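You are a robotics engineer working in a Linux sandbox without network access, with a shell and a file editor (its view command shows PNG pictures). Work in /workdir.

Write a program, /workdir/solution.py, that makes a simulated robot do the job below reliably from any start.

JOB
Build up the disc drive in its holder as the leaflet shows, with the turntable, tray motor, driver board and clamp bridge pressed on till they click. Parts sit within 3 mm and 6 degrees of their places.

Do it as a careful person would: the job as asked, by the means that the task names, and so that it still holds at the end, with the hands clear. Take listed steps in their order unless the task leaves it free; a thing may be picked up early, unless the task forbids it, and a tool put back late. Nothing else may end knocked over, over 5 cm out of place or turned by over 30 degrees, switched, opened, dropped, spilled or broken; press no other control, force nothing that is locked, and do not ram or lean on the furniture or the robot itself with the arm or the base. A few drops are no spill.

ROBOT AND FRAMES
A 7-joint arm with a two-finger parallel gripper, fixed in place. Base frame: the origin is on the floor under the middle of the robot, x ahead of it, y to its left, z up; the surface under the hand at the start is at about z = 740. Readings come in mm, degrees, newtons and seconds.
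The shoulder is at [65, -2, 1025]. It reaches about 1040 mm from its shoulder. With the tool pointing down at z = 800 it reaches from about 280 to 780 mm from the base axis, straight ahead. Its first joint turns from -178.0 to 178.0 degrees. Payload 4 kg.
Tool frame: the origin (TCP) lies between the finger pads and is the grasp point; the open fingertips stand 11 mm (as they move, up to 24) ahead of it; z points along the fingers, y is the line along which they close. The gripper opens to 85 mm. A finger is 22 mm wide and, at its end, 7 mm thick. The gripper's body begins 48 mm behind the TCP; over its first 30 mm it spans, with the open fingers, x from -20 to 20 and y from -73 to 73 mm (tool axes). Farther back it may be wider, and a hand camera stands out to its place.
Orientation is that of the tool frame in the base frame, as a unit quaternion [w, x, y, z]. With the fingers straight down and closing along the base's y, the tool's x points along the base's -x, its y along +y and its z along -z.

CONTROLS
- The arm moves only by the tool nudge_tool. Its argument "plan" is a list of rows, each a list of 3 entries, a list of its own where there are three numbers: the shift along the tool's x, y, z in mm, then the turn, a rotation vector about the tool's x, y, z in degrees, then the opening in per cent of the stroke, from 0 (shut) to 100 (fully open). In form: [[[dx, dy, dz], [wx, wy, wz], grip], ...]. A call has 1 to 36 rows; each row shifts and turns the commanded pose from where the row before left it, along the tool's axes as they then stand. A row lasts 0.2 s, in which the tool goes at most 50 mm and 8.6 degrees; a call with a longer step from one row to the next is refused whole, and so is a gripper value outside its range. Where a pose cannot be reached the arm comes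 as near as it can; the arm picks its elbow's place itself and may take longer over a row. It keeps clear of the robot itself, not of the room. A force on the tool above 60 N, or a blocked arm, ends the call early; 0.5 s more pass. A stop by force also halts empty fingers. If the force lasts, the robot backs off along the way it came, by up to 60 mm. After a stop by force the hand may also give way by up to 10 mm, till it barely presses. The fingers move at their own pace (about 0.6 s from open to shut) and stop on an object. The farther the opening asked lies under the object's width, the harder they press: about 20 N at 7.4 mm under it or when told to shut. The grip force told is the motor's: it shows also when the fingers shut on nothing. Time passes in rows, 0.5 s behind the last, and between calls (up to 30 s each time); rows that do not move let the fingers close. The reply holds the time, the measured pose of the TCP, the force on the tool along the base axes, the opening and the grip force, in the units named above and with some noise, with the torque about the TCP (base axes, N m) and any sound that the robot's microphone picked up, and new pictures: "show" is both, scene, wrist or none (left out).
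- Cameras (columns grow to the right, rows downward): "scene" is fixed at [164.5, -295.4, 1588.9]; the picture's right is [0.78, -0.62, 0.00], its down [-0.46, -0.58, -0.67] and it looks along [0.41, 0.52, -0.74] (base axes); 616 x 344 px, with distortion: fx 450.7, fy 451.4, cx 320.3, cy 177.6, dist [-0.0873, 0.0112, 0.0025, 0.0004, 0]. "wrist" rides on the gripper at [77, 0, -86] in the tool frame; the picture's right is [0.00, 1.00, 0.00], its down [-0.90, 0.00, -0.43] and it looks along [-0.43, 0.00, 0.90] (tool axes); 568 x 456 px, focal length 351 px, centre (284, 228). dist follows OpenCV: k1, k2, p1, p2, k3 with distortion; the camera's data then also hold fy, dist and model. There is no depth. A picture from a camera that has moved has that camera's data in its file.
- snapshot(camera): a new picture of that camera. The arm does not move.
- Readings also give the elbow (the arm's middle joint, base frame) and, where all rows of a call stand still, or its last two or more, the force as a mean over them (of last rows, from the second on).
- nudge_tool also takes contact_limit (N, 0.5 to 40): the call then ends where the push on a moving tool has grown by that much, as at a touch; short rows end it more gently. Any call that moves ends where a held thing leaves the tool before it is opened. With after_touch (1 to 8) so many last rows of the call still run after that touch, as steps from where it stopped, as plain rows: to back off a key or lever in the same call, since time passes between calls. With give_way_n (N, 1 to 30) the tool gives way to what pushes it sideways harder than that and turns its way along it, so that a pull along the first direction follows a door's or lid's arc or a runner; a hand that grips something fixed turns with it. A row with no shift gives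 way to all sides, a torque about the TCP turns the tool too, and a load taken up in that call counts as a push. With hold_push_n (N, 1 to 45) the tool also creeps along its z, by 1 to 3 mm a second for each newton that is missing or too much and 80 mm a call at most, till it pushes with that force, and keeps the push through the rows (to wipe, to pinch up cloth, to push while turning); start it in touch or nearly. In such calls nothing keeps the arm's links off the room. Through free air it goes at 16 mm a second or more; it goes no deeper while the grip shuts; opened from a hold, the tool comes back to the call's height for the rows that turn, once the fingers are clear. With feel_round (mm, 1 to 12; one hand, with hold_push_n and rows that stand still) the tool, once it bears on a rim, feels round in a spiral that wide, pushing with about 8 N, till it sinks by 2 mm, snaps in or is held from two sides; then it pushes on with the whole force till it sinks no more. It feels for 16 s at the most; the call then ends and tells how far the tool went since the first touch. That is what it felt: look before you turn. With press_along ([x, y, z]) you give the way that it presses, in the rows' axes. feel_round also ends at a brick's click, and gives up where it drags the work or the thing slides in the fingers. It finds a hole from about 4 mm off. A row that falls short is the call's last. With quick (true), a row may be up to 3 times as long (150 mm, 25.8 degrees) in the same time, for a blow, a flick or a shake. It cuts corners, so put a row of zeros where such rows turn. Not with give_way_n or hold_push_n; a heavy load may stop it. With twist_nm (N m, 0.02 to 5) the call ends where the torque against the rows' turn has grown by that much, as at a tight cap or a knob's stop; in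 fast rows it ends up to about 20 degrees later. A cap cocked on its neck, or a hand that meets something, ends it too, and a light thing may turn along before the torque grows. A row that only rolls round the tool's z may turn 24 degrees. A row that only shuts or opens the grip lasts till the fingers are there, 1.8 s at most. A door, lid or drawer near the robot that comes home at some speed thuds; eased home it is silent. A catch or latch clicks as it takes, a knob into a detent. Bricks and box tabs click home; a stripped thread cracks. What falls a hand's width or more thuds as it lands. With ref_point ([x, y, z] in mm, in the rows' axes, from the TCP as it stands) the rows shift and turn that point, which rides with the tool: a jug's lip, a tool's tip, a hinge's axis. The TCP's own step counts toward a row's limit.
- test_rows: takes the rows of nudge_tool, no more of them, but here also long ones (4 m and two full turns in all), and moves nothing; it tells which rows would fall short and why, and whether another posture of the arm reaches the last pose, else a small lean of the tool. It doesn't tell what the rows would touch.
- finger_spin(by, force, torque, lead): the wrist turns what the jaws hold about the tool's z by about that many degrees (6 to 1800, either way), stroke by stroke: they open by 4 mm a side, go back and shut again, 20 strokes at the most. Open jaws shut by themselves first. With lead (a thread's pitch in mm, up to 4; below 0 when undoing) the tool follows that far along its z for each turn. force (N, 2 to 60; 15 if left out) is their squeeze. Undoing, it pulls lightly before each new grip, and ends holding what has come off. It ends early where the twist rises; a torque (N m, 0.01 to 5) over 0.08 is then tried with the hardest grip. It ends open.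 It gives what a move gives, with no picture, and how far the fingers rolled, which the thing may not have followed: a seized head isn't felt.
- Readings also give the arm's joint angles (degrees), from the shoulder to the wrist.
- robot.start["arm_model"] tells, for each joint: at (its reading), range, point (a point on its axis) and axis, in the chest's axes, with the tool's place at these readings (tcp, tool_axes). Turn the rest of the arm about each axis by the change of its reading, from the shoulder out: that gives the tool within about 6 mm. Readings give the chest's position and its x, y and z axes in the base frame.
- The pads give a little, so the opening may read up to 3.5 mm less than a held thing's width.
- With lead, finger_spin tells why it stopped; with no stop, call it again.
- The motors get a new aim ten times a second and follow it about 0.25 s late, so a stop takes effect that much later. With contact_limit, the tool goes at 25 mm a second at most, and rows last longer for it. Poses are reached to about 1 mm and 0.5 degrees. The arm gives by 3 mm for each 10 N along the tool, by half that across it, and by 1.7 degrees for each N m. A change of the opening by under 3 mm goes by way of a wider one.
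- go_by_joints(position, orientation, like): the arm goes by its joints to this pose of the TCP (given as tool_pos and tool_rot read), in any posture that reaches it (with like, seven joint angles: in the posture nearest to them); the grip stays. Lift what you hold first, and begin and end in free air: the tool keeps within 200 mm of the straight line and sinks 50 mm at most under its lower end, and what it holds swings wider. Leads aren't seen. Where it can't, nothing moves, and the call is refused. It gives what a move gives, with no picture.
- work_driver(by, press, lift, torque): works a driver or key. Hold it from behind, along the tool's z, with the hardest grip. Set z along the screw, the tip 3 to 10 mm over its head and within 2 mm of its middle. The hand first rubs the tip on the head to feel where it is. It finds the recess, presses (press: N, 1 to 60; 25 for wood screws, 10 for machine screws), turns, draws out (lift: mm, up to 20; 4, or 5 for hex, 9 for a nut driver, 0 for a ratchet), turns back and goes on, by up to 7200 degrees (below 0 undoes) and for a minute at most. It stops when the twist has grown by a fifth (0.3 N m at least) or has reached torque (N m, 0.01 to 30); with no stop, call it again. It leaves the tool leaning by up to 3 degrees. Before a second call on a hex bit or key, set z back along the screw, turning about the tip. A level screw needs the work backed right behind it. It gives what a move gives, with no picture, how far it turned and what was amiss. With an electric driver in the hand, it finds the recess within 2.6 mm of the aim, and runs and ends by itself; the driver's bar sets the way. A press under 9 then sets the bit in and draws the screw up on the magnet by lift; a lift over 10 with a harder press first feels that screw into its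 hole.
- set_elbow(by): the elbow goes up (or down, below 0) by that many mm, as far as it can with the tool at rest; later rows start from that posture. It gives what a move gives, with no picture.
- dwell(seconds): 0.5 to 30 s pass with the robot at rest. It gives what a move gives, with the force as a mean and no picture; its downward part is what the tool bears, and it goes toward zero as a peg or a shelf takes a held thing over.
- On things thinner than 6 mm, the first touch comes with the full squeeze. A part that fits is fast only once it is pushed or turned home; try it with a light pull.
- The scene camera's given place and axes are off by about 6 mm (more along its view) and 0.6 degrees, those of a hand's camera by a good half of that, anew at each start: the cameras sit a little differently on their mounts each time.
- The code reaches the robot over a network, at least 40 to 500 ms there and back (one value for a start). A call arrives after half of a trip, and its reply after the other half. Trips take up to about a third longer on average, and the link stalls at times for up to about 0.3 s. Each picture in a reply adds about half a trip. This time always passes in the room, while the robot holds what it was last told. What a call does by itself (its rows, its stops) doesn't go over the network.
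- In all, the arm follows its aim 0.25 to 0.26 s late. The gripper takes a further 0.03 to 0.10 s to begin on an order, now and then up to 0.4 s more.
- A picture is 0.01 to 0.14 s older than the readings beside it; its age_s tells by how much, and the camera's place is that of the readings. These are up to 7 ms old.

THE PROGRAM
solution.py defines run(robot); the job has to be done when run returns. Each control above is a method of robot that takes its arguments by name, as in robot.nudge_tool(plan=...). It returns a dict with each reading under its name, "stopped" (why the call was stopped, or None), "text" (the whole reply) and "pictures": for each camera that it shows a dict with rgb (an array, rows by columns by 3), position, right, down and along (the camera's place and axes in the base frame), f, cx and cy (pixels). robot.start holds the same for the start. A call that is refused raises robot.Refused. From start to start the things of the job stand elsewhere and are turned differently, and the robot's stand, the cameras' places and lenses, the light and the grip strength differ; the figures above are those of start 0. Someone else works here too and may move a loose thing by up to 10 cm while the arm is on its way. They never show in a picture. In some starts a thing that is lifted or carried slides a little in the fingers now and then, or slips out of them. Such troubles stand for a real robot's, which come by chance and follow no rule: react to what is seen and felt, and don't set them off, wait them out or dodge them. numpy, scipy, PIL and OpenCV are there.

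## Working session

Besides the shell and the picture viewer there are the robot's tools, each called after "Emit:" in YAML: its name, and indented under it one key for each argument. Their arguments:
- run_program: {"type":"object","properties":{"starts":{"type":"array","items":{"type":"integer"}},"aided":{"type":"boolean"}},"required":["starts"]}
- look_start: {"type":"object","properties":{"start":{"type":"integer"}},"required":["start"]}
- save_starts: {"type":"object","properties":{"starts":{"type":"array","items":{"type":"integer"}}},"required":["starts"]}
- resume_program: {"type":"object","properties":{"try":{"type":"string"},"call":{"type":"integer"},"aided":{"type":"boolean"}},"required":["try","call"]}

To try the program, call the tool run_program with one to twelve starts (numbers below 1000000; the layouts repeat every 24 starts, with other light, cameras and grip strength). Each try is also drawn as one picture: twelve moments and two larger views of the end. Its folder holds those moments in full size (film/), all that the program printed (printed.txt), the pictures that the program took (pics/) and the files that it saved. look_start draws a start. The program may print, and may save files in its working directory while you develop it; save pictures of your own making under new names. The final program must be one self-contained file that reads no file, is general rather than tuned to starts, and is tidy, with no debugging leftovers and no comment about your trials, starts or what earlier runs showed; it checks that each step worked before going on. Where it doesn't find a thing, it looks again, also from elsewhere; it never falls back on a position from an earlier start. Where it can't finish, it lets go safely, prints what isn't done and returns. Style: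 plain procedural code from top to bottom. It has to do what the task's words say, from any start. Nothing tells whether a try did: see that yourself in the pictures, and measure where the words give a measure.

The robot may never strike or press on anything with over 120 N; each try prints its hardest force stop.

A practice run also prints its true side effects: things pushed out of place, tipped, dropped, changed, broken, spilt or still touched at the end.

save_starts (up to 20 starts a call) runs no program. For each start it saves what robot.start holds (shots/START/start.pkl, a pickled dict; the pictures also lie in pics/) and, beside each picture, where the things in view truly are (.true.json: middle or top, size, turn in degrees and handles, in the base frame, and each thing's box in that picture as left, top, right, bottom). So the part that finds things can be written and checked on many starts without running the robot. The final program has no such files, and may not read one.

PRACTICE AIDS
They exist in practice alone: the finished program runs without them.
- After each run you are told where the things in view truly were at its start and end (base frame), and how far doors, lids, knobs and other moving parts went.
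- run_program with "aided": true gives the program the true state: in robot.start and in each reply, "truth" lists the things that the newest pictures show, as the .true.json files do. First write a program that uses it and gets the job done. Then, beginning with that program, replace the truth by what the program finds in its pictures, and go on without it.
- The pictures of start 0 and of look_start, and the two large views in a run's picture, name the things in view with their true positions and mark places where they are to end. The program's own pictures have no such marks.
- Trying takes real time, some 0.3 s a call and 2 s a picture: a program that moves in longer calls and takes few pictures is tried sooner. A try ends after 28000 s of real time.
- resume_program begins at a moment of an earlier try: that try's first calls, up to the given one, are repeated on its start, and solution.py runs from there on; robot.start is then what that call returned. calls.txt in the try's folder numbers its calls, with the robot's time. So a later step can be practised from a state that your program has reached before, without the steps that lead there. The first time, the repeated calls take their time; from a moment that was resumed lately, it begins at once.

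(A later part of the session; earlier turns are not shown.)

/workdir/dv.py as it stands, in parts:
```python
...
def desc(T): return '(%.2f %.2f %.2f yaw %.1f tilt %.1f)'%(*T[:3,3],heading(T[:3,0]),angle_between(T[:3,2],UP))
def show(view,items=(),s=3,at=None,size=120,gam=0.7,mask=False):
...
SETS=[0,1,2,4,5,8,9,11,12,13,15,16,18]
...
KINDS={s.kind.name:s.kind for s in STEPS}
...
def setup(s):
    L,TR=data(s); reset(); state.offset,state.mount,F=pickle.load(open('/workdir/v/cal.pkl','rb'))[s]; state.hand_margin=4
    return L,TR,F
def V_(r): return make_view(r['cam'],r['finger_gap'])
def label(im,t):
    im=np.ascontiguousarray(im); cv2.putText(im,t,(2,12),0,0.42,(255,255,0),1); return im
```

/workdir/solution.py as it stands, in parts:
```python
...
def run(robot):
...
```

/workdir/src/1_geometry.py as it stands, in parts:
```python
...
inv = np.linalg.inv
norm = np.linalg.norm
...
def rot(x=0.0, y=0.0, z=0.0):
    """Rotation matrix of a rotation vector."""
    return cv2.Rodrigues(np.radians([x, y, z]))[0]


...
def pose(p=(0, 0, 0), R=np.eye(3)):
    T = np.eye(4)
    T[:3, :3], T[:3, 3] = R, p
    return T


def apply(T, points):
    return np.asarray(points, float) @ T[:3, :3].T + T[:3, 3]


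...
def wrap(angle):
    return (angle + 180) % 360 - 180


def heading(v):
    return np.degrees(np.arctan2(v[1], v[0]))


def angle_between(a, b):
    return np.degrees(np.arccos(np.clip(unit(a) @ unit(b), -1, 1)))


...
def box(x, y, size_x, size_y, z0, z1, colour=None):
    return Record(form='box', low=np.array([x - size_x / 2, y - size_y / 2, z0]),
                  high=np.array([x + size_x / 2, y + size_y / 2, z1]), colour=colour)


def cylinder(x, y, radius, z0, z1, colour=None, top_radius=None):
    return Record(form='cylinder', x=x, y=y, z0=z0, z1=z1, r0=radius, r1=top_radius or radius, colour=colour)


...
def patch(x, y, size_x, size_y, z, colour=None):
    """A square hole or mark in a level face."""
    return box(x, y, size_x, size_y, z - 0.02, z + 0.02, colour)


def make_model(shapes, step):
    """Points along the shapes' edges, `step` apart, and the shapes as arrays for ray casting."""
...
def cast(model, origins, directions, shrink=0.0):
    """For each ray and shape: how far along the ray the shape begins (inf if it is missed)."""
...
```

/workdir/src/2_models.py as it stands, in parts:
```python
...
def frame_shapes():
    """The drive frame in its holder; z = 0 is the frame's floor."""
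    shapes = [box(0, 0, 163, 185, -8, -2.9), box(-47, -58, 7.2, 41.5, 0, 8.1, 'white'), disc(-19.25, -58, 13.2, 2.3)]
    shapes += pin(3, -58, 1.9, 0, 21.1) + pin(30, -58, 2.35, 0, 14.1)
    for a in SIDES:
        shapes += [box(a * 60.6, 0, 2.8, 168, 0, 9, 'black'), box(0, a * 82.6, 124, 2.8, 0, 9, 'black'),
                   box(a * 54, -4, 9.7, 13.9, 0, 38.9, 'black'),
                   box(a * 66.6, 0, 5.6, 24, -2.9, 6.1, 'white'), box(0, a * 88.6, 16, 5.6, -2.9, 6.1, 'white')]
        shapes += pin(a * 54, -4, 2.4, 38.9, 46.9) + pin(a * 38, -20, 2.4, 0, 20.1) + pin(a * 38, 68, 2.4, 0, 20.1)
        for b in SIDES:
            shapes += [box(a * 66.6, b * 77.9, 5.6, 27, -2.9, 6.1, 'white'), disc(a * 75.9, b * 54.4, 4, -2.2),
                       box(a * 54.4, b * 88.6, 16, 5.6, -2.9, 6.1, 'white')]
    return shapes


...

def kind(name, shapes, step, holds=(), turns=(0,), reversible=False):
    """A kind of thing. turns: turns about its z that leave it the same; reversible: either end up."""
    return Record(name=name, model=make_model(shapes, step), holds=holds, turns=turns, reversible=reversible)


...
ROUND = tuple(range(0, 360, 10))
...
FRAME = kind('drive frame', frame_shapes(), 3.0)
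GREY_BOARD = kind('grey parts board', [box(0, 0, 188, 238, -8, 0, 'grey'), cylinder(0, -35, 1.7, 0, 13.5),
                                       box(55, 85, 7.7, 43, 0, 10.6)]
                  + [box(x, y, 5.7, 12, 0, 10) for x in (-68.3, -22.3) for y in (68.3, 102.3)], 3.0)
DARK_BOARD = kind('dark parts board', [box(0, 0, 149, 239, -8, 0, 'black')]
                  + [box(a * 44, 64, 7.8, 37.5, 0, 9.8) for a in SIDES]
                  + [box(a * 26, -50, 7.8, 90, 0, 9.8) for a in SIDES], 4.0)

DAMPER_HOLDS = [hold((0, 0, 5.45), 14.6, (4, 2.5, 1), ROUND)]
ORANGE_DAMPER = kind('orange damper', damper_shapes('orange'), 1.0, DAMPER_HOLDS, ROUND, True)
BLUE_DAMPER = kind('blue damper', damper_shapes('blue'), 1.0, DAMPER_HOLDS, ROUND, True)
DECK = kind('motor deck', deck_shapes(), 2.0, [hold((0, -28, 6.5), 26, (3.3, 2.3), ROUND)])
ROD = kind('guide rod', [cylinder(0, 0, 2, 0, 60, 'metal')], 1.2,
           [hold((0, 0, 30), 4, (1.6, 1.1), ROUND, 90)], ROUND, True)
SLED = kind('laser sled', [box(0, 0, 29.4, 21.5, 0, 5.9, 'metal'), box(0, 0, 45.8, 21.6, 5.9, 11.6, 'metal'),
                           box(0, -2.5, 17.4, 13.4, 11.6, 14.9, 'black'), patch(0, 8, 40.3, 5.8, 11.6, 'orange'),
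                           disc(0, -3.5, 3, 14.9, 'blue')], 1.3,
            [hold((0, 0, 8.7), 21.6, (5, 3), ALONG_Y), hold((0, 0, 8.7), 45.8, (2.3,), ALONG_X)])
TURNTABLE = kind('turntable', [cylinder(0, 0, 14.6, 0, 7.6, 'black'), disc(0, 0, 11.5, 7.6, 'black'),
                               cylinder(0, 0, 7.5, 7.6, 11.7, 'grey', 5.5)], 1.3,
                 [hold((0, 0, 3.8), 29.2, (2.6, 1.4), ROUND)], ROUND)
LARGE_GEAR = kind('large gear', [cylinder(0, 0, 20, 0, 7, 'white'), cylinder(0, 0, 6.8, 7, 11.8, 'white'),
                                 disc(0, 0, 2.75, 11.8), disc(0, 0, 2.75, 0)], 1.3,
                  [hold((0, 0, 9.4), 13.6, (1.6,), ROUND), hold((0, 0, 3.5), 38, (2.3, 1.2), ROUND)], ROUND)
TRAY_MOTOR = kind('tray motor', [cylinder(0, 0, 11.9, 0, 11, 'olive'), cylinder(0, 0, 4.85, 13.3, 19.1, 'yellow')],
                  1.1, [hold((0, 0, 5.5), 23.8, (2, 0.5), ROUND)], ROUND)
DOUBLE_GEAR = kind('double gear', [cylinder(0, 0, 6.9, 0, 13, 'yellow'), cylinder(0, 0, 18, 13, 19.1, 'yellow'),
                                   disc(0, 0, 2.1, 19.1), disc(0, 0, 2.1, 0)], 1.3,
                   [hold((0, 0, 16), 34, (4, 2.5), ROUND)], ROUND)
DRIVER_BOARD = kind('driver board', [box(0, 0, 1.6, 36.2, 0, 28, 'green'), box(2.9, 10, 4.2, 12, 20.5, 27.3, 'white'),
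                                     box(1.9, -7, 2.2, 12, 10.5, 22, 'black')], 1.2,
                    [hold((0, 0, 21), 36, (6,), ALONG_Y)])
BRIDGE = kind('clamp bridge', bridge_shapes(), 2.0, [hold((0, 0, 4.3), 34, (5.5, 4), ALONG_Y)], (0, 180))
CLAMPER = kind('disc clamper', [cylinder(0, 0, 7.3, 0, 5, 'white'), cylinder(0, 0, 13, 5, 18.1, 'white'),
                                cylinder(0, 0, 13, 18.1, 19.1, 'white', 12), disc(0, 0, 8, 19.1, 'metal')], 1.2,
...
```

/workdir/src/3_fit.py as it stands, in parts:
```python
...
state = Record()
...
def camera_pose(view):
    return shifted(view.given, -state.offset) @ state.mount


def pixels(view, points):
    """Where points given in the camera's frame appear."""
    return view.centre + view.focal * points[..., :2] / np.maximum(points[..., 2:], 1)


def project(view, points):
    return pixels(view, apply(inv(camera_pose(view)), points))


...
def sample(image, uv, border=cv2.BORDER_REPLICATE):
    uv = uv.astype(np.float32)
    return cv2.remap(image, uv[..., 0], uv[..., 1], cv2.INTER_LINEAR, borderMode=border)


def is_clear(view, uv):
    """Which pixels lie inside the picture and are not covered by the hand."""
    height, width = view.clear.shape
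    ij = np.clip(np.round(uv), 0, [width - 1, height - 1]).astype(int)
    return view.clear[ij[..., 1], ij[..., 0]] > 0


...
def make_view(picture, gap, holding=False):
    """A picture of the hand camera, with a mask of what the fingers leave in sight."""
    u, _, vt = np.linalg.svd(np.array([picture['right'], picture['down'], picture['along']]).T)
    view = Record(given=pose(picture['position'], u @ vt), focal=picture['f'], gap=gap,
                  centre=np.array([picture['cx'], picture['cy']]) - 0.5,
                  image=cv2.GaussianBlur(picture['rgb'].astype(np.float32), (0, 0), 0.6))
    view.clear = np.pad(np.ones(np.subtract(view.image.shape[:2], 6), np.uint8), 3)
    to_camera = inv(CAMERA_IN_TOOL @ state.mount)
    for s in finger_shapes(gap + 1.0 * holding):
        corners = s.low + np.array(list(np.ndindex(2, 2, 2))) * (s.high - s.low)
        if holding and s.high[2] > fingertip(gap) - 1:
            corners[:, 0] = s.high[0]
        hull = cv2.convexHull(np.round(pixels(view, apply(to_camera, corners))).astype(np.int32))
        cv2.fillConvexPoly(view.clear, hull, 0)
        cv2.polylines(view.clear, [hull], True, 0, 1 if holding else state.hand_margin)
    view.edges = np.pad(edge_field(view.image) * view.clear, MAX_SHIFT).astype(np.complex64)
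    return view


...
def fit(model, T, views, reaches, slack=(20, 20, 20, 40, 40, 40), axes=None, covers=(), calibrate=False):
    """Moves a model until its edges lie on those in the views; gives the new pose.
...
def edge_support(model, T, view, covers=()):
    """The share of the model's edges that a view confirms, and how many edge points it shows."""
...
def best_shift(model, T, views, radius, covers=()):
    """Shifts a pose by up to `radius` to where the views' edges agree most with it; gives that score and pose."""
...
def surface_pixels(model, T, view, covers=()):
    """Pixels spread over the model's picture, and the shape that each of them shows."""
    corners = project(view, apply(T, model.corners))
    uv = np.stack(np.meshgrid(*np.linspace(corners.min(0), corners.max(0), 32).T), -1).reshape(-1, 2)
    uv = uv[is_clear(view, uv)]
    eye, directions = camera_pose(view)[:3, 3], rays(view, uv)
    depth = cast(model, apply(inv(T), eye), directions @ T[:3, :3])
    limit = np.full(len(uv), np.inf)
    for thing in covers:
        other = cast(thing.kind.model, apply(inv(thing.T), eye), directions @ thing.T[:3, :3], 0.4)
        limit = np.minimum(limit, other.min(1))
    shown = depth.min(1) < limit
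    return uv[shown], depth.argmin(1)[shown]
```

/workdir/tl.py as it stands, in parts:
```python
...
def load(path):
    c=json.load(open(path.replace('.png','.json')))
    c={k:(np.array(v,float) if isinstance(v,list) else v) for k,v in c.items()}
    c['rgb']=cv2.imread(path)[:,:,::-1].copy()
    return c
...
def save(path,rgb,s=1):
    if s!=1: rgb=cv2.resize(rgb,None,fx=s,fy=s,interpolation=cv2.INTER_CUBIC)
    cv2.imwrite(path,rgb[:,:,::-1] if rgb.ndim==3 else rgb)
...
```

```bash
cd /workdir; git init -q 2>/dev/null; mv src/4_motion.py src/5_motion.py; python3 - <<'E'
s=open('src/2_models.py').read()
s=s.replace('''def kind(name, shapes, step, holds=(), turns=(0,), reversible=False):
    """A kind of thing. turns: turns about its z that leave it the same; reversible: either end up."""
    return Record(name=name, model=make_model(shapes, step), holds=holds, turns=turns, reversible=reversible)
''','''def kind(name, colour, shapes, step, holds=(), turns=(0,), reversible=False, lying=np.eye(3)):
    """A kind of thing and the colour that marks it. turns: turns about its z that leave it the same;
    reversible: either end may be up; lying: how it usually rests."""
    return Record(name=name, colour=colour, model=make_model(shapes, step), step=step, holds=holds, turns=turns,
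                  reversible=reversible, lying=lying)
''')
for n,c in [('drive frame','black'),('grey parts board','grey'),('dark parts board','black'),('orange damper','orange'),('blue damper','blue'),('motor deck','olive'),('guide rod','glint'),('laser sled','orange'),('turntable','black'),('large gear','white'),('tray motor','olive'),('double gear','yellow'),('driver board','green'),('clamp bridge','metal'),('disc clamper','white')]:
    s=s.replace(f"kind('{n}', ",f"kind('{n}', '{c}', ")
s=s.replace("[cylinder(0, 0, 2, 0, 60, 'metal')]","[cylinder(0, 0, 2, 0, 60, 'glint')]").replace("ROUND, 90)], ROUND, True)","ROUND, 90)], ROUND, True, rot(x=-90))")
s=s.replace("shapes = [box(0, 0, 163, 185, -8, -2.9), ","shapes = [box(0, 0, 163, 185, -8, -2.9, 'metal'), box(0, 0, 124, 168, -2.9, 0, 'black'),\n              ")
s=s.replace("DAMPER_HOLDS =","LEAFLET = kind('leaflet', 'white', [box(0, 0, 420, 308, -2, 0, 'white')], 6.0, lying=rot(x=59))\n\nDAMPER_HOLDS =")
open('src/2_models.py','w').write(s)
E
cat > src/4_find.py <<'E'
# ---------------------------------------------------------------- finding things

# Ranges of warmth, greenness and lightness: logarithms, measured against the table's colour.
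COLOURS = {'table': ((-0.07, 0.08), (-0.03, 0.03), (-0.9, 0.35)),
           'black': ((0.24, 0.40), (-0.08, -0.01), (-4.0, -0.25)),
           'grey': ((0.31, 0.35), (-0.04, -0.01), (-0.3, 0.45)),
           'metal': ((0.24, 0.33), (-0.07, -0.035), (-0.2, 1.2)),
           'white': ((0.38, 0.44), (-0.06, -0.01), (0.1, 1.2)),
           'olive': ((0.46, 0.58), (-0.02, 0.05), (-0.8, 1.2)),
           'orange': ((1.0, 3.5), (-0.15, 0.14), (-1.3, 0.6)),
           'yellow': ((0.8, 1.6), (0.13, 0.4), (-1.0, 0.8)),
           'green': ((0.2, 0.5), (0.15, 0.9), (-1.8, 0.2)),
           'blue': ((-1.6, -0.3), (-0.08, 0.1), (-1.3, 0.6)),
           'glint': ((0.08, 0.38), (-0.07, 0.0), (-0.8, 1.2))}
COLOUR_SLACK = (0.03, 0.02, 0.15)
LEVELS = (0, 8, 18)
TILT_RINGS = ((0, 1), (25, 6), (50, 8), (90, 12), (135, 8), (180, 1))


def shades(rgb):
    red, green, blue = np.moveaxis(np.log(rgb + 2), -1, 0)
    return np.stack([red - blue, green - (red + blue) / 2, (red + green + blue) / 3], -1)


def table_shade(views):
    """The table's colour: the commonest one among the cooler half of all pixels."""
    values = np.vstack([shades(view.image[view.clear > 0][::20]) for view in views])
    values = values[values[:, 0] < np.median(values[:, 0])]
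    counts, bounds = np.histogram(values[:, 0], np.arange(-1, 1, 0.02))
    return np.median(values[abs(values[:, 0] - bounds[counts.argmax()] - 0.01) < 0.04], 0)


def colour_map(view, colour):
    """How well each pixel has this colour, from 0 to 1. A glint must also stand out from what is round it."""
    if view.shades is None:
        view.shades = (shades(view.image) - state.table_shade).astype(np.float32)
        table = (abs(view.shades[..., 0]) < 0.06) & (view.shades[..., 2] > -0.8)
        if table.mean() > 0.03:
            view.shades[..., 2] -= np.median(view.shades[table, 2])
    if colour not in view.maps:
        low, high = np.float32(COLOURS[colour]).T
        excess = (view.shades - np.clip(view.shades, low, high)) / np.float32(COLOUR_SLACK)
        match = np.exp(-np.square(excess).sum(2))
        if colour == 'glint':
            round_about = shades(cv2.medianBlur(view.image.astype(np.uint8), 19).astype(np.float32))
            match *= np.clip(abs(shades(view.image) - round_about) @ [5, 0, 5] - 0.25, 0, 1)
        view.maps[colour] = (match * view.clear).astype(np.float32)
    return view.maps[colour]


def make_grid(low, high, cell):
    xy = np.stack(np.meshgrid(np.arange(low[0], high[0], cell), np.arange(low[1], high[1], cell)), -1)
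    return Record(low=xy[0, 0], cell=cell, xy=xy)


def onto_grid(view, image, grid, z):
    """What a picture shows on a level grid at height z."""
    M = inv(camera_pose(view))[:3] @ [[grid.cell, 0, grid.low[0]], [0, grid.cell, grid.low[1]], [0, 0, z], [0, 0, 1]]
    K = np.array([[view.focal, 0, view.centre[0]], [0, view.focal, view.centre[1]], [0, 0, 1]])
    return cv2.warpPerspective(image, K @ M, grid.xy.shape[1::-1], flags=cv2.INTER_LINEAR | cv2.WARP_INVERSE_MAP)


def from_above(model, T, grid):
    """The height of a model over each cell of a grid (-inf where it is not), and the shape on top there."""
    heights, shapes = np.full(grid.xy.shape[:2], -np.inf), np.full(grid.xy.shape[:2], -1)
    corners = apply(T, model.corners)[:, :2]
    near = ((grid.xy >= corners.min(0)) & (grid.xy <= corners.max(0))).all(2)
    depth = cast(model, apply(inv(T), np.c_[grid.xy[near], np.full(near.sum(), 2000)]), -T[2, :3])
    heights[near], shapes[near] = 2000 - depth.min(1), depth.argmin(1)
    return heights, np.where(heights > -np.inf, shapes, -1)


def templates(thing, cell):
    """Weights for the colours of a resting thing seen from above; and the heights of its mark and its middle."""
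    model = thing.model
    T = pose(-thing.lying @ model.middle, thing.lying)
    corners = apply(T, model.corners)
    border = int(np.ceil(max(4, corners[:, :2].min() / -12) / cell))
    half = cell * (np.ceil(norm(corners[:, :2], axis=1).max() / cell) + border)
    heights, shapes = from_above(model, T, make_grid((-half, -half), (half + cell / 2,) * 2, cell))
    colours = np.array(model.colours + [None])[shapes]
    weights = {c: (colours == c) / np.sqrt((colours == c).sum()) for c in set(colours.flat) - {None}}
    weights[thing.colour] *= 2
    total = sum(w.sum() for w in weights.values())
    ring = (cv2.dilate(np.uint8(shapes >= 0), np.ones((2 * border + 1,) * 2)) > 0) & (shapes < 0)
    weights[thing.colour] -= weights[thing.colour].sum() * ring / ring.sum()
    mark = np.percentile(heights[colours == thing.colour], 1 if thing is LEAFLET else 50)
    return {c: np.float32(w / total) for c, w in weights.items()}, mark - corners[:, 2].min(), -corners[:, 2].min()


def candidates(thing, views, low, high, levels, count):
    """The likeliest places of a thing by its colours, as poses of its middle."""
    grid = make_grid(low, high, max(thing.step, 1.4))
    weights, mark, middle = templates(thing, grid.cell)
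    size = len(weights[thing.colour])
    turn = 360 if len(thing.turns) == 1 else 180 if len(thing.turns) == 2 or thing is ROD else 1
    best, where = np.zeros(grid.xy.shape[:2], np.float32), np.zeros(grid.xy.shape[:2] + (2,))
    for level in levels:
        z = state.table_z + level + mark
        seen = sum(onto_grid(view, np.float32(view.clear), grid, z) for view in views) + 0.2
        maps = {c: sum(onto_grid(view, colour_map(view, c), grid, z) for view in views) / seen for c in weights}
        for yaw in np.arange(0, turn, 7.5):
            M = cv2.getRotationMatrix2D((size // 2, size // 2), -yaw, 1)
            score = sum(cv2.filter2D(maps[c], -1, cv2.warpAffine(w, M, (size, size)), borderType=cv2.BORDER_CONSTANT)
                        for c, w in weights.items())
            where[score > best] = level, yaw
            best = np.maximum(best, score)
    found = []
    while len(found) < count and best.max() > 0.08:
        at = np.unravel_index(best.argmax(), best.shape)
        found.append(pose((*grid.xy[at], state.table_z + where[at][0] + middle), rot(z=where[at][1])))
        best[norm(grid.xy - grid.xy[at], axis=2) < 0.3 * size * grid.cell] = 0
    return found


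def attitudes(thing):
    """Ways a part may lie, as turns from its usual rest."""
    if thing is ROD:
        return [rot(z=yaw) @ rot(x=tilt) for yaw in (-3, 0, 3) for tilt in (0, -11, 11)]
    rings = TILT_RINGS[:4] if thing.reversible else TILT_RINGS if thing.turns is ROUND else ((0, 1), (13, 6))
    tilts = [rot(*rot(z=360 * k / n) @ [tilt, 0, 0]) for tilt, n in rings for k in range(n)]
    return [R @ rot(z=yaw) for R in tilts for yaw in ((0,) if thing.turns is ROUND else (-4, 4, 176, 184))]


def showing(views, point, count=4):
    """The nearest views that show a point."""
    views = [view for view in views if is_clear(view, project(view, point))]
    return sorted(views, key=lambda view: norm(view.given[:3, 3] - point))[:count]


def agreement(thing, T, views, covers=()):
    """How well a thing in this pose explains the views' edges and colours, from 0 to 1."""
    scores, counts = [0], [10]
    for view in views:
        support, count = edge_support(thing.model, T, view, covers)
        uv, shapes = surface_pixels(thing.model, T, view, covers)
        colours = np.array(thing.model.colours + ['outside'])[shapes]
        match = {c: sample(colour_map(view, thing.colour if c == 'outside' else c), uv[None, colours == c]).mean()
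                 for c in set(colours) - {None}}
        spill = match.pop('outside', 0)
        if thing.colour in match:
            scores.append(support * np.sqrt(match[thing.colour] * np.mean(list(match.values()))) * (1 - spill))
            counts.append(count)
    return float(np.average(scores, weights=counts))


def refine(thing, T, views, covers=(), reaches=(3, 3, 2, 2, 1.5)):
    T = fit(thing.model, T, views, reaches, slack=(4, 4, 3, 10, 10, 10), covers=covers)
    return Record(kind=thing, T=T, score=agreement(thing, T, views, covers))


def find_parts(thing, views, low, high, count):
    """Possible parts of one kind within a rectangle, the best first."""
    found = []
    for place in candidates(thing, views, low, high, LEVELS, count):
        near = showing(views, place[:3, 3])
        guesses = [place @ pose(R=R @ thing.lying) @ pose(-thing.model.middle) for R in attitudes(thing)]
        ranked = sorted((best_shift(thing.model, T, near, 7) for T in guesses), key=lambda pair: -pair[0])
        found.append(max((refine(thing, T, near) for _, T in ranked[:4]), key=lambda part: part.score))
    return sorted(found, key=lambda part: -part.score)


def find_fixture(thing, views, low, high):
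    """The best fit of something large that stands level on the table."""
    found = [Record(kind=thing, T=np.eye(4), score=0.0)]
    for place in candidates(thing, views, low, high, (0,), 2):
        for turn in (0, 180):
            T = place @ pose(R=rot(z=turn) @ thing.lying) @ pose(-thing.model.middle)
            near = sorted(views, key=lambda view: -is_clear(view, project(view, apply(T, thing.model.points))).sum())[:4]
            T = fit(thing.model, T, near, (24, 14, 7, 7, 5, 4, 3, 2), slack=(30, 30, 0.01, 0.001, 0.001, 10))
            found.append(Record(kind=thing, T=T, score=agreement(thing, T, near)))
    return max(found, key=lambda fixture: fixture.score)


E
python3 - <<'E'
s=open('/workdir/src/3_fit.py').read()
s=s.replace("focal=picture['f'], gap=gap,","focal=picture['f'], shades=None, maps={},")
s=s.replace('''    """Pixels spread over the model's picture, and the shape that each of them shows."""
    corners = project(view, apply(T, model.corners))
    uv = np.stack(np.meshgrid(*np.linspace(corners.min(0), corners.max(0), 32).T), -1).reshape(-1, 2)''','''    """Pixels spread over and round the model's picture, and the shape that each of them shows (-1 for none)."""
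    corners = np.clip(project(view, apply(T, model.corners)), 0, view.clear.shape[::-1])
    uv = np.stack(np.meshgrid(*np.linspace(corners.min(0) - 4, corners.max(0) + 4, 36).T), -1).reshape(-1, 2)''')
s=s.replace('''    shown = depth.min(1) < limit
    return uv[shown], depth.argmin(1)[shown]''','''    shown = depth.min(1) <= limit
    return uv[shown], np.where(depth.min(1) < np.inf, depth.argmin(1), -1)[shown]''')
open('/workdir/src/3_fit.py','w').write(s)
E
cat > t4.py <<'E'
from dv import *
ims=[]
for s in SETS:
    L,TR,F=setup(s); m=state.mount; state.mount=np.eye(4); state.table_z=740
    V=[V_(r) for r in L[1:13]]; state.table_shade=table_shade(V); t=time.time()
    f=find_fixture(FRAME,V,(280,-350),(1000,680)); print(s,desc(f.T),desc(F),'%.2f'%f.score,'%.1fs'%(time.time()-t))
    state.mount=m; V=[V_(r) for r in L[1:13]]
    for K in (GREY_BOARD,DARK_BOARD,LEAFLET):
        t=time.time();f=find_fixture(K,V,(280,-350),(1050,680)); print('    ',K.name,desc(f.T),'%.2f'%f.score,'%.1fs'%(time.time()-t),[(t['centre'],t['yaw']) for t in TR if t['name'][-5:]==K.name[-5:] and abs(t['size'][0]-np.ptp(K.model.corners[:,0]))<9][:1])
E
python3 t4.py
```

```text
0 (566.55 300.14 748.00 yaw -90.1 tilt 0.0) (569.55 300.13 747.75 yaw -90.0 tilt 0.1) 0.38 4.6s
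     grey parts board (594.41 94.89 748.00 yaw -90.0 tilt 0.0) 0.65 1.5s [([595.0, 95.0, 751.0], -90.0)]
     dark parts board (612.80 491.82 748.00 yaw -90.2 tilt 0.0) 0.35 1.1s [([613.0, 492.0, 749.0], -90.0)]
     leaflet (869.13 311.69 873.03 yaw -88.9 tilt 59.0) 0.28 0.5s [([884.0, 314.0, 873.0], -88.0)]
1 (666.37 300.21 747.99 yaw -90.0 tilt 0.0) (669.97 300.31 747.34 yaw -90.0 tilt 0.0) 0.44 4.5s
     grey parts board (694.61 95.05 748.00 yaw -90.0 tilt 0.0) 0.64 1.5s [([695.0, 95.0, 751.0], -90.0)]
     dark parts board (609.90 506.92 748.00 yaw -118.1 tilt 0.0) 0.29 1.1s [([610.0, 507.0, 749.0], -118.0)]
     leaflet (966.04 460.81 873.03 yaw -94.7 tilt 59.0) 0.56 0.5s []
2 (563.92 153.36 748.00 yaw -89.8 tilt 0.0) (569.72 150.62 747.50 yaw -89.9 tilt 0.0) 0.48 4.6s
     grey parts board (621.06 -61.95 748.00 yaw -88.1 tilt 0.0) 0.65 1.6s [([621.0, -62.0, 751.0], -88.0)]
     dark parts board (550.17 369.24 748.00 yaw -63.7 tilt 0.0) 0.35 1.2s [([550.0, 369.0, 749.0], -64.0)]
     leaflet (870.16 162.66 873.03 yaw -91.0 tilt 59.0) 0.48 0.6s [([887.0, 164.0, 873.0], -91.0)]
4 (619.27 303.27 748.00 yaw -90.2 tilt 0.0) (620.10 300.26 748.20 yaw -90.0 tilt 0.0) 0.36 4.4s
     grey parts board (644.98 94.85 748.00 yaw -89.9 tilt 0.0) 0.62 1.6s [([645.0, 95.0, 751.0], -90.0)]
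     dark parts board (680.56 514.55 748.00 yaw -90.7 tilt 0.0) 0.48 1.2s [([680.0, 515.0, 749.0], -91.0)]
     leaflet (918.20 273.76 873.03 yaw -90.4 tilt 59.0) 0.45 0.6s []
5 (572.04 249.00 748.00 yaw 90.0 tilt 0.0) (570.04 250.40 747.88 yaw -90.0 tilt 0.0) 0.33 5.0s
     grey parts board (599.39 57.12 748.00 yaw -88.6 tilt 0.0) 0.68 1.6s [([600.0, 57.0, 751.0], -89.0)]
     dark parts board (566.71 485.83 748.00 yaw -77.9 tilt 0.0) 0.33 1.2s [([566.0, 486.0, 749.0], -78.0)]
     leaflet (838.46 204.79 873.03 yaw -89.9 tilt 59.0) 0.17 0.7s [([850.0, 266.0, 873.0], -88.0)]
8 (564.00 149.65 747.99 yaw -89.9 tilt 0.0) (570.24 150.34 747.40 yaw -89.9 tilt 0.0) 0.43 4.8s
     grey parts board (595.09 -54.66 748.00 yaw -89.9 tilt 0.0) 0.62 1.6s [([595.0, -55.0, 751.0], -90.0)]
     dark parts board (532.73 360.96 748.00 yaw -85.3 tilt 0.0) 0.37 1.4s [([532.0, 361.0, 749.0], -86.0)]
     leaflet (866.74 122.79 873.03 yaw -88.9 tilt 59.0) 0.47 0.7s [([883.0, 126.0, 873.0], -89.0)]
9 (621.75 151.92 748.00 yaw -90.2 tilt 0.0) (620.00 150.55 747.18 yaw -89.9 tilt 0.0) 0.52 5.5s
     grey parts board (644.84 -54.94 748.00 yaw -89.9 tilt 0.0) 0.66 1.7s [([645.0, -55.0, 751.0], -90.0)]
     dark parts board (582.36 349.41 748.00 yaw -111.3 tilt 0.0) 0.48 1.2s [([582.0, 349.0, 749.0], -111.0)]
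     leaflet (920.93 112.86 873.03 yaw -90.0 tilt 59.0) 0.56 0.6s []
11 (622.05 202.23 748.01 yaw -90.0 tilt 0.0) (620.04 200.18 747.28 yaw -90.0 tilt 0.0) 0.58 5.3s
     grey parts board (644.84 -5.02 748.00 yaw -90.0 tilt 0.0) 0.64 1.6s [([645.0, -5.0, 751.0], -90.0)]
     dark parts board (585.12 413.89 748.00 yaw -122.8 tilt 0.0) 0.35 1.2s [([585.0, 414.0, 749.0], -123.0)]
     leaflet (921.40 409.29 873.03 yaw -92.4 tilt 59.0) 0.38 0.5s []
12 (574.31 147.22 748.00 yaw -90.1 tilt 0.0) (569.92 150.54 747.98 yaw -89.9 tilt 0.0) 0.35 5.0s
     grey parts board (595.26 -54.22 748.00 yaw -89.8 tilt 0.0) 0.58 1.5s [([595.0, -55.0, 751.0], -90.0)]
     dark parts board (618.04 327.14 748.00 yaw -85.1 tilt 0.0) 0.37 1.2s [([618.0, 327.0, 749.0], -85.0)]
     leaflet (862.74 166.17 873.03 yaw -90.9 tilt 59.0) 0.43 0.6s [([879.0, 167.0, 873.0], -91.0)]
13 (670.86 199.78 747.98 yaw -90.1 tilt 0.0) (670.32 199.99 747.86 yaw -90.0 tilt 0.0) 0.62 4.9s
     grey parts board (718.84 11.06 748.00 yaw -91.0 tilt 0.0) 0.67 1.5s [([719.0, 12.0, 751.0], -91.0)]
     dark parts board (690.14 432.63 748.00 yaw -81.5 tilt 0.0) 0.47 1.1s [([690.0, 433.0, 749.0], -81.0)]
     leaflet (963.76 163.94 873.03 yaw -90.2 tilt 59.0) 0.56 0.5s []
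15 (571.94 101.36 748.01 yaw -90.0 tilt 0.0) (569.90 100.21 747.70 yaw -89.9 tilt 0.0) 0.41 4.5s
     grey parts board (594.79 -105.14 748.00 yaw -89.9 tilt 0.0) 0.69 1.5s [([595.0, -105.0, 751.0], -90.0)]
     dark parts board (579.98 318.93 747.99 yaw -75.7 tilt 0.0) 0.53 1.1s [([580.0, 319.0, 749.0], -76.0)]
     leaflet (862.34 101.53 873.03 yaw -90.0 tilt 59.0) 0.42 0.6s [([879.0, 100.0, 873.0], -90.0)]
16 (616.14 248.24 748.00 yaw -89.9 tilt 0.0) (620.18 250.06 747.32 yaw -90.0 tilt 0.0) 0.55 4.3s
     grey parts board (645.20 44.69 748.00 yaw -89.9 tilt 0.0) 0.76 1.5s [([645.0, 45.0, 751.0], -90.0)]
     dark parts board (591.27 478.54 748.00 yaw -90.6 tilt 0.0) 0.47 1.1s [([591.0, 479.0, 749.0], -91.0)]
     leaflet (896.84 322.71 873.03 yaw -89.5 tilt 59.0) 0.26 0.5s []
18 (570.00 150.67 747.99 yaw -90.0 tilt 0.0) (569.95 150.48 748.40 yaw -90.0 tilt 0.0) 0.46 4.9s
     grey parts board (577.87 -37.88 748.00 yaw -85.0 tilt 0.0) 0.66 1.5s [([578.0, -38.0, 751.0], -85.0)]
     dark parts board (622.96 368.63 748.00 yaw -96.9 tilt 0.0) 0.47 1.2s [([623.0, 368.0, 749.0], -97.0)]
     leaflet (867.05 151.45 873.03 yaw -91.3 tilt 59.0) 0.47 0.6s [([883.0, 153.0, 873.0], -91.0)]
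```

```bash
cd /workdir; python3 - <<'E'
s=open('src/2_models.py').read()
s=s.replace("LEAFLET = kind('leaflet', 'white', [box(0, 0, 420, 308, -2, 0, 'white')], 6.0, lying=rot(x=59))\n",
"LEAFLET = kind('leaflet', 'white', [box(0, 154, 420, 308, -2, 0, 'white')], 6.0)\nLEAFLET_FOOT = kind('leaflet', 'white', [box(0, 10, 420, 20, -2, 0, 'white')], 3.0, lying=rot(x=59))\n")
open('src/2_models.py','w').write(s)
s=open('src/4_find.py').read()
s=s.replace("np.percentile(heights[colours == thing.colour], 1 if thing is LEAFLET else 50)","np.median(heights[colours == thing.colour])")
open('src/4_find.py','w').write(s)
E
cat > t4.py <<'E'
from dv import *
ims=[]
for s in SETS:
    L,TR,F=setup(s); state.table_z=F[2,3]-8
    V=[V_(r) for r in L[1:13]]; state.table_shade=table_shade(V); t=time.time()
    for K in (LEAFLET_FOOT,):
        t=time.time();f=find_fixture(K,V,(280,-350),(1050,680)); print(s,desc(f.T),F[:2,3],'%.2f'%f.score,'%.1fs'%(time.time()-t),[(t['centre'],t['yaw']) for t in TR if t['name'][-5:]==K.name[-5:]][:1])
    g=make_grid((280,-350),(1050,680),3); z=750
    m=sum(onto_grid(v,colour_map(v,'white'),g,z) for v in V)/(sum(onto_grid(v,np.float32(v.clear),g,z) for v in V)+.2)
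    ims.append(np.uint8(255*m))
save('v/a.png',grid(ims,7))
E
python3 t4.py
```

```text
0 (797.52 311.47 740.78 yaw 91.3 tilt 59.0) [569.55 300.13] 0.19 1.5s [([884.0, 314.0, 873.0], -88.0)]
1 (882.63 356.78 740.37 yaw 85.0 tilt 59.0) [669.97 300.31] 0.17 1.2s []
2 (798.77 166.38 740.53 yaw 89.0 tilt 59.0) [569.72 150.62] 0.18 1.4s [([887.0, 164.0, 873.0], -91.0)]
4 (845.26 300.48 741.23 yaw 89.8 tilt 59.0) [620.1  300.26] 0.26 1.5s []
5 (763.59 262.81 740.91 yaw 90.6 tilt 59.0) [570.04 250.4 ] 0.16 1.3s [([850.0, 266.0, 873.0], -88.0)]
8 (795.71 122.32 740.43 yaw 90.9 tilt 59.0) [570.24 150.34] 0.20 1.7s [([883.0, 126.0, 873.0], -89.0)]
9 (848.18 112.47 740.21 yaw 90.1 tilt 59.0) [620.   150.55] 0.30 1.6s []
11 (846.67 386.41 740.31 yaw 88.1 tilt 59.0) [620.04 200.18] 0.19 1.6s []
12 (791.13 171.95 741.01 yaw 89.1 tilt 59.0) [569.92 150.54] 0.17 1.5s [([879.0, 167.0, 873.0], -91.0)]
13 (886.71 164.80 740.89 yaw 89.8 tilt 59.0) [670.32 199.99] 0.08 1.5s []
15 (790.93 100.08 740.73 yaw 89.9 tilt 59.0) [569.9  100.21] 0.20 1.6s [([879.0, 100.0, 873.0], -90.0)]
16 (823.09 321.42 740.35 yaw 91.3 tilt 59.0) [620.18 250.06] 0.21 1.4s []
18 (795.45 155.30 741.43 yaw 88.7 tilt 59.0) [569.95 150.48] 0.17 1.4s [([883.0, 153.0, 873.0], -91.0)]
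```

View /workdir/v/a.png

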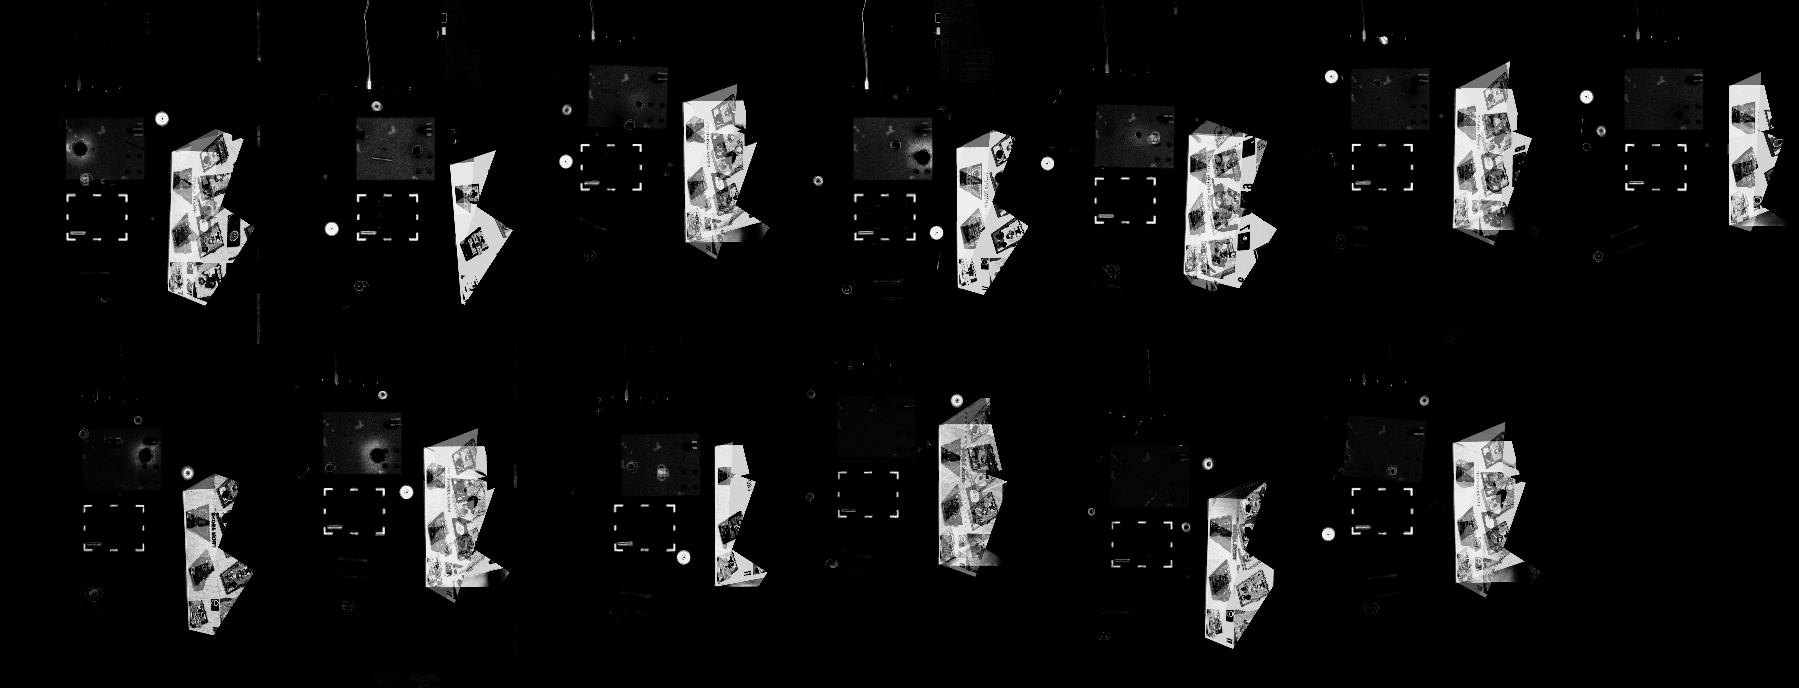

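```bash
cd /workdir; python3 - <<'E'
s=open('src/2_models.py').read()
s=s.replace("LEAFLET_FOOT = kind('leaflet', 'white', [box(0, 10, 420, 20, -2, 0, 'white')], 3.0, lying=rot(x=59))\n","")
s=s.replace("[box(0, 154, 420, 308, -2, 0, 'white')], 6.0)","[box(0, 154, 430, 310, -2, 0, 'white')], 6.0, lying=rot(x=59))")
open('src/2_models.py','w').write(s)
s=open('src/4_find.py').read()
s=s.replace('''def from_above(''','''def colour_on_grid(views, colour, grid, z):
    """The mean of the views' colour maps on a level grid."""
    seen = sum(onto_grid(view, np.float32(view.clear), grid, z) for view in views)
    return sum(onto_grid(view, colour_map(view, colour), grid, z) for view in views) / (seen + 0.2)


def from_above(''')
s=s.replace('''        z = state.table_z + level + mark
        seen = sum(onto_grid(view, np.float32(view.clear), grid, z) for view in views) + 0.2
        maps = {c: sum(onto_grid(view, colour_map(view, c), grid, z) for view in views) / seen for c in weights}
''','''        maps = {c: colour_on_grid(views, c, grid, state.table_z + level + mark) for c in weights}
''')
s=s.replace("T = place @ pose(R=rot(z=turn) @ thing.lying) @ pose(-thing.model.middle)","T = place @ pose(R=rot(z=turn)) @ pose(-thing.model.middle)")
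s+='''def find_leaflet(views, low, high):
    """The leaflet leans back from its foot: the long near side of the largest white patch."""
    grid = make_grid(low, high, 2.0)
    white = np.uint8(colour_on_grid(views, 'white', grid, state.table_z) > 0.35)
    white = cv2.morphologyEx(white, cv2.MORPH_OPEN, np.ones((3, 3)))
    patches = cv2.findContours(white, cv2.RETR_EXTERNAL, cv2.CHAIN_APPROX_SIMPLE)[0]
    if not patches or cv2.contourArea(max(patches, key=cv2.contourArea)) < 1500:
        return []
    hull = cv2.convexHull(max(patches, key=cv2.contourArea))
    corners = grid.low + grid.cell * cv2.approxPolyDP(hull, 3, True)[:, 0]
    a, b = max(zip(corners, np.roll(corners, -1, 0)), key=lambda side: side[0][1] - side[1][1])
    return [Record(kind=LEAFLET, T=pose((*(a + b) / 2, state.table_z), rot(z=heading(b - a)) @ LEAFLET.lying))]


'''
open('src/4_find.py','w').write(s)
E
cat > t4.py <<'E'
from dv import *
RES=pickle.load(open('v/seed.pkl','rb'))
for s in map(int,sys.argv[1:]):
    L,TR,F=setup(s); state.table_z=F[2,3]-8
    V=[V_(r) for r in L[1:13]]; state.table_shade=table_shade(V); t=time.time()
    print(s,desc(find_leaflet(V,(280,-350),(1050,680))[0].T),[(t['centre'],t['yaw']) for t in TR if 'leaflet' in t['name']])
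    o=[]
    for n,K in KINDS.items():
        t=time.time();tr=[r[2] for r in RES[s] if r[1]==n]
        P=find_parts(K,V,(280,-320),(940,660),len(tr)+3);w=[]
        for p in P:
            d=[norm(apply(p.T,K.model.middle)-apply(T,K.model.middle)) for T in tr];k=np.argmin(d)
            a=angle_between(p.T[:3,2],tr[k][:3,2]); a=min(a,180-a) if K.reversible else a
            if K.turns is not ROUND: b=abs(wrap(heading(p.T[:3,0])-heading(tr[k][:3,0]))); a=max(a,min(b,180-b) if len(K.turns)==2 else b)
            w.append(('%.2f*'%p.score+('' if d[k]<2 and a<6 else '(%.0fmm,%.0f)'%(d[k],a))) if d[k]<15 else '%.2f'%p.score)
        ok=all('*' in x for x in w[:len(tr)]) and len(w)>=len(tr)
        o.append(('' if ok else 'BAD ')+n[:4]+n[-4:]+' '+' '.join(w[:len(tr)+1] if ok else w)+' %.0fs'%(time.time()-t))
    print('   ',' | '.join(o))
E
(python3 t4.py 0 1 2 4 5 8 > v/o1.txt 2>&1 &  python3 t4.py 9 11 12 13 15 16 18 > v/o2.txt 2>&1; wait); cat v/o1.txt v/o2.txt
```

```text
0 (791.00 315.00 739.75 yaw -88.1 tilt 59.0) [([884.0, 314.0, 873.0], -88.0)]
    bluemper 0.66* 0.66* 0.66* 5s | oranmper 0.60* 0.58* 0.36 4s | motodeck 0.47*(5mm,5) 0.17 9s | BAD guid rod 0.64 0.62 0.56 0.46* 0.45 5s | lasesled 0.46* 0.00 17s | turnable 0.62* 0.26 5s | larggear 0.73* 0.16 3s | BAD trayotor 0.54 0.42* 0.39 0.18 4s | doubgear 0.75* 0.19*(11mm,50) 4s | drivoard 0.37* 0.00 14s | clamidge 0.41*(2mm,11) 0.29 4s | discmper 0.48* 0.11 4s
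1 (881.00 354.00 739.34 yaw -95.2 tilt 59.0) []
    bluemper 0.62* 0.60* 0.26*(9mm,28) 4s | oranmper 0.63* 0.57* 0.36 3s | motodeck 0.56* 0.14 11s | BAD guid rod 0.65 0.64 0.60 0.44* 0.30 4s | lasesled 0.47*(2mm,21) 0.00 20s | turnable 0.57* 0.24 4s | larggear 0.68* 0.16 3s | BAD trayotor 0.66 0.53* 0.18 0.14 3s | doubgear 0.66* 0.10 3s | drivoard 0.39*(2mm,7) 0.00 15s | clamidge 0.52* 0.21 4s | discmper 0.56* 0.23 4s
2 (794.00 166.00 739.50 yaw -91.1 tilt 59.0) [([887.0, 164.0, 873.0], -91.0)]
    bluemper 0.64* 0.61* 0.29*(12mm,27) 4s | oranmper 0.61*(3mm,1) 0.55* 0.41 3s | motodeck 0.56* 0.15 11s | BAD guid rod 0.42 0.04 0.03 0.03 0.03 3s | lasesled 0.42*(3mm,5) 0.00 19s | turnable 0.61* 0.17 5s | larggear 0.73* 0.16 4s | BAD trayotor 0.67 0.51* 0.22 0.15 5s | doubgear 0.69* 0.23 3s | drivoard 0.41*(3mm,10) 0.01 17s | clamidge 0.66* 0.19 5s | discmper 0.51* 0.15 6s
4 (843.00 307.00 740.20 yaw -90.8 tilt 59.0) []
    bluemper 0.63* 0.62* 0.60* 4s | oranmper 0.58* 0.53*(2mm,20) 0.37 4s | motodeck 0.68* 0.06 12s | BAD guid rod 0.66 0.64 0.61 0.56 0.41* 5s | lasesled 0.45* 0.07 19s | turnable 0.60* 0.17 5s | larggear 0.76* 0.20 4s | BAD trayotor 0.68 0.55* 0.15 0.14 4s | doubgear 0.73* 0.14 4s | drivoard 0.42* 0.00 16s | clamidge 0.47*(2mm,8) 0.28 4s | discmper 0.57* 0.31 4s
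5 (756.00 264.00 739.88 yaw -87.8 tilt 59.0) [([850.0, 266.0, 873.0], -88.0)]
    bluemper 0.67* 0.64* 0.34*(10mm,25) 4s | oranmper 0.62* 0.61* 0.30 4s | motodeck 0.38*(4mm,5) 0.14 9s | BAD guid rod 0.68 0.64 0.60 0.60 0.44* 4s | lasesled 0.23*(1mm,6) 0.00 17s | turnable 0.61* 0.38 4s | larggear 0.75* 0.10 2s | BAD trayotor 0.74 0.40* 0.20 0.11 5s | doubgear 0.72* 0.58 2s | drivoard 0.39* 0.00 14s | clamidge 0.68* 0.18 5s | discmper 0.53* 0.18 3s
8 (790.00 123.00 739.40 yaw -88.9 tilt 59.0) [([883.0, 126.0, 873.0], -89.0)]
    bluemper 0.61* 0.55* 0.37*(10mm,24) 3s | BAD oranmper 0.51* 0.37 0.33 0.25*(1mm,88) 0.04 3s | motodeck 0.73* 0.14 11s | BAD guid rod 0.45* 0.45 0.41* 0.04 0.03 4s | lasesled 0.48* 0.00 18s | turnable 0.55* 0.18 4s | larggear 0.74* 0.12 3s | BAD trayotor 0.68 0.40* 0.24 0.17 5s | doubgear 0.71* 0.19 4s | drivoard 0.39* 0.00 14s | clamidge 0.71* 0.18 5s | discmper 0.41*(2mm,4) 0.09 5s
9 (844.00 114.00 739.18 yaw -90.0 tilt 59.0) []
    bluemper 0.67* 0.60* 0.39*(3mm,83) 5s | oranmper 0.65* 0.62* 0.32 4s | motodeck 0.73* 0.14 10s | BAD guid rod 0.60 0.37*(2mm,10) 0.37* 0.37 0.03 4s | lasesled 0.42*(1mm,6) 0.00 18s | turnable 0.59* 0.17 6s | larggear 0.74* 0.16 4s | BAD trayotor 0.66 0.43* 0.20 0.15 4s | doubgear 0.72* 0.33*(15mm,3) 3s | drivoard 0.45*(2mm,5) 0.00 14s | clamidge 0.47* 0.22 6s | discmper 0.54* 0.15 5s
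11 (840.00 298.00 739.28 yaw -92.2 tilt 59.0) []
    bluemper 0.70* 0.69* 0.37*(5mm,62) 4s | oranmper 0.66*(2mm,8) 0.54* 0.42*(7mm,3) 3s | motodeck 0.43*(3mm,1) 0.18 13s | BAD guid rod 0.64 0.58 0.35*(6mm,2) 0.23 0.02 3s | lasesled 0.43* 0.16 23s | turnable 0.64* 0.21 6s | larggear 0.47* 0.15 1s | BAD trayotor 0.66 0.39*(2mm,4) 0.19 0.15 4s | doubgear 0.72* 0.13 2s | drivoard 0.29*(2mm,13) 0.00 16s | clamidge 0.64* 0.21 4s | BAD discmper 0.27 0.22* 0.10 0.02 5s
12 (786.00 170.00 739.98 yaw -91.1 tilt 59.0) [([879.0, 167.0, 873.0], -91.0)]
    bluemper 0.63*(2mm,3) 0.61* 0.35*(10mm,30) 3s | oranmper 0.58* 0.55* 0.31 3s | motodeck 0.36*(5mm,4) 0.11 11s | BAD guid rod 0.63 0.46* 0.43 0.03 0.03 3s | lasesled 0.37*(2mm,6) 0.00 20s | turnable 0.61* 0.18 6s | larggear 0.60* 0.14 3s | BAD trayotor 0.64 0.54* 0.25 0.21 4s | doubgear 0.65*(2mm,1) 0.18 3s | drivoard 0.45*(3mm,3) 0.00 15s | clamidge 0.71* 0.20 6s | discmper 0.51*(2mm,1) 0.13 4s
13 (889.00 167.00 739.86 yaw -90.8 tilt 59.0) []
    bluemper 0.63* 0.44*(4mm,71) 0.40*(8mm,35) 4s | oranmper 0.62* 0.52* 0.26 3s | motodeck 0.72* 0.14 12s | BAD guid rod 0.63 0.56 0.55*(4mm,12) 0.46 0.45 4s | lasesled 0.37*(1mm,7) 0.00 20s | turnable 0.60* 0.21 6s | larggear 0.73* 0.15 5s | BAD trayotor 0.62 0.53* 0.22 0.18 5s | doubgear 0.72* 0.12 3s | drivoard 0.39* 0.03 15s | clamidge 0.51*(1mm,10) 0.24 4s | discmper 0.58* 0.08 5s
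15 (786.00 99.00 739.70 yaw -90.0 tilt 59.0) [([879.0, 100.0, 873.0], -90.0)]
    bluemper 0.69* 0.67* 0.48*(2mm,20) 4s | oranmper 0.70* 0.65* 0.44 2s | BAD motodeck 0.00 0.00 0.00 0.00 10s | BAD guid rod 0.53* 0.50 0.36 0.35 0.33 4s | lasesled 0.47* 0.00 18s | turnable 0.59* 0.20 4s | larggear 0.55* 0.16 3s | BAD trayotor 0.39 0.29* 0.22 0.13 5s | doubgear 0.82*(4mm,6) 0.15 2s | drivoard 0.32*(3mm,15) 0.00 15s | clamidge 0.42*(1mm,11) 0.16 3s | discmper 0.18* 0.18 5s
16 (820.00 321.00 739.32 yaw -87.8 tilt 59.0) []
    bluemper 0.72* 0.72* 0.72* 4s | oranmper 0.61* 0.52* 0.15 3s | motodeck 0.74* 0.14 10s | BAD guid rod 0.55 0.53 0.44* 0.22 0.19 4s | lasesled 0.48* 0.00 19s | turnable 0.63* 0.22 4s | larggear 0.35* 0.21 4s | BAD trayotor 0.60 0.59 0.28* 0.24 3s | doubgear 0.72* 0.23 3s | drivoard 0.35*(1mm,8) 0.00 14s | clamidge 0.51* 0.32 5s | discmper 0.47* 0.21 3s
18 (791.00 155.00 740.40 yaw -91.4 tilt 59.0) [([883.0, 153.0, 873.0], -91.0)]
    bluemper 0.67* 0.65* 0.63* 2s | oranmper 0.61* 0.57* 0.35*(13mm,33) 1s | motodeck 0.71* 0.13 8s | BAD guid rod 0.68 0.41 0.09 0.04 0.03 3s | lasesled 0.34* 0.00 16s | turnable 0.54* 0.18 2s | larggear 0.72*(5mm,179) 0.14 1s | BAD trayotor 0.61 0.48* 0.23 0.22 2s | doubgear 0.72* 0.50 1s | drivoard 0.36* 0.00 12s | clamidge 0.45* 0.22 3s | discmper 0.48* 0.11 2s
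```

```bash
cd /workdir; export OMP_NUM_THREADS=1 OPENBLAS_NUM_THREADS=1; cat > t5.py <<'E'
from dv import *
ims=[]
for s in (0,2,4,11,18):
    L,TR,F=setup(s); state.table_z=F[2,3]-8
    V=[V_(r) for r in L[1:13]]; state.table_shade=table_shade(V)
    for p in find_parts(ROD,V,(280,-320),(940,660),6):
        c=apply(p.T,ROD.model.middle); v=showing(V,c)[0]
        ims.append(label(show(v,[(ROD.model,p.T)],s=2,at=c,size=90,gam=0.8),'%d %.2f z%.0f'%(s,p.score,c[2])))
    g=make_grid((280,-320),(940,660),1.4)
    if s in(2,18): save('v/b%d.png'%s,np.uint8(255*colour_on_grid(V,'glint',g,state.table_z+10)))
L,TR,F=setup(15);V=[V_(r) for r in L[1:13]];c=np.array([440,297,760.])
ims+=[show(v,s=1.2,at=c,size=150) for v in showing(V,c)]
save('v/a.png',grid([grid(ims,6),np.hstack([cv2.imread('v/b%d.png'%s) for s in(2,18)])],2))
import cProfile,pstats
state.table_shade=table_shade(V)
cProfile.run("find_parts(SLED,V,(280,-320),(940,660),4)",'v/prof');pstats.Stats('v/prof').sort_stats('tottime').print_stats(6)
E
python3 t5.py | tail -12
```

```text
   Ordered by: internal time
   List reduced from 223 to 6 due to restriction <6>

   ncalls  tottime  percall  cumtime  percall filename:lineno(function)
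      576   12.018    0.021   12.018    0.021 {filter2D}
     8213    0.766    0.000    0.766    0.000 {method 'reduce' of 'numpy.ufunc' objects}
      288    0.729    0.003    0.729    0.003 {warpPerspective}
      897    0.409    0.000    0.827    0.001 /workdir/src/1_geometry.py:120(cast)
        1    0.333    0.333   14.250   14.250 /workdir/src/4_find.py:97(candidates)
      464    0.281    0.001    0.779    0.002 /workdir/src/4_find.py:33(colour_map)
```

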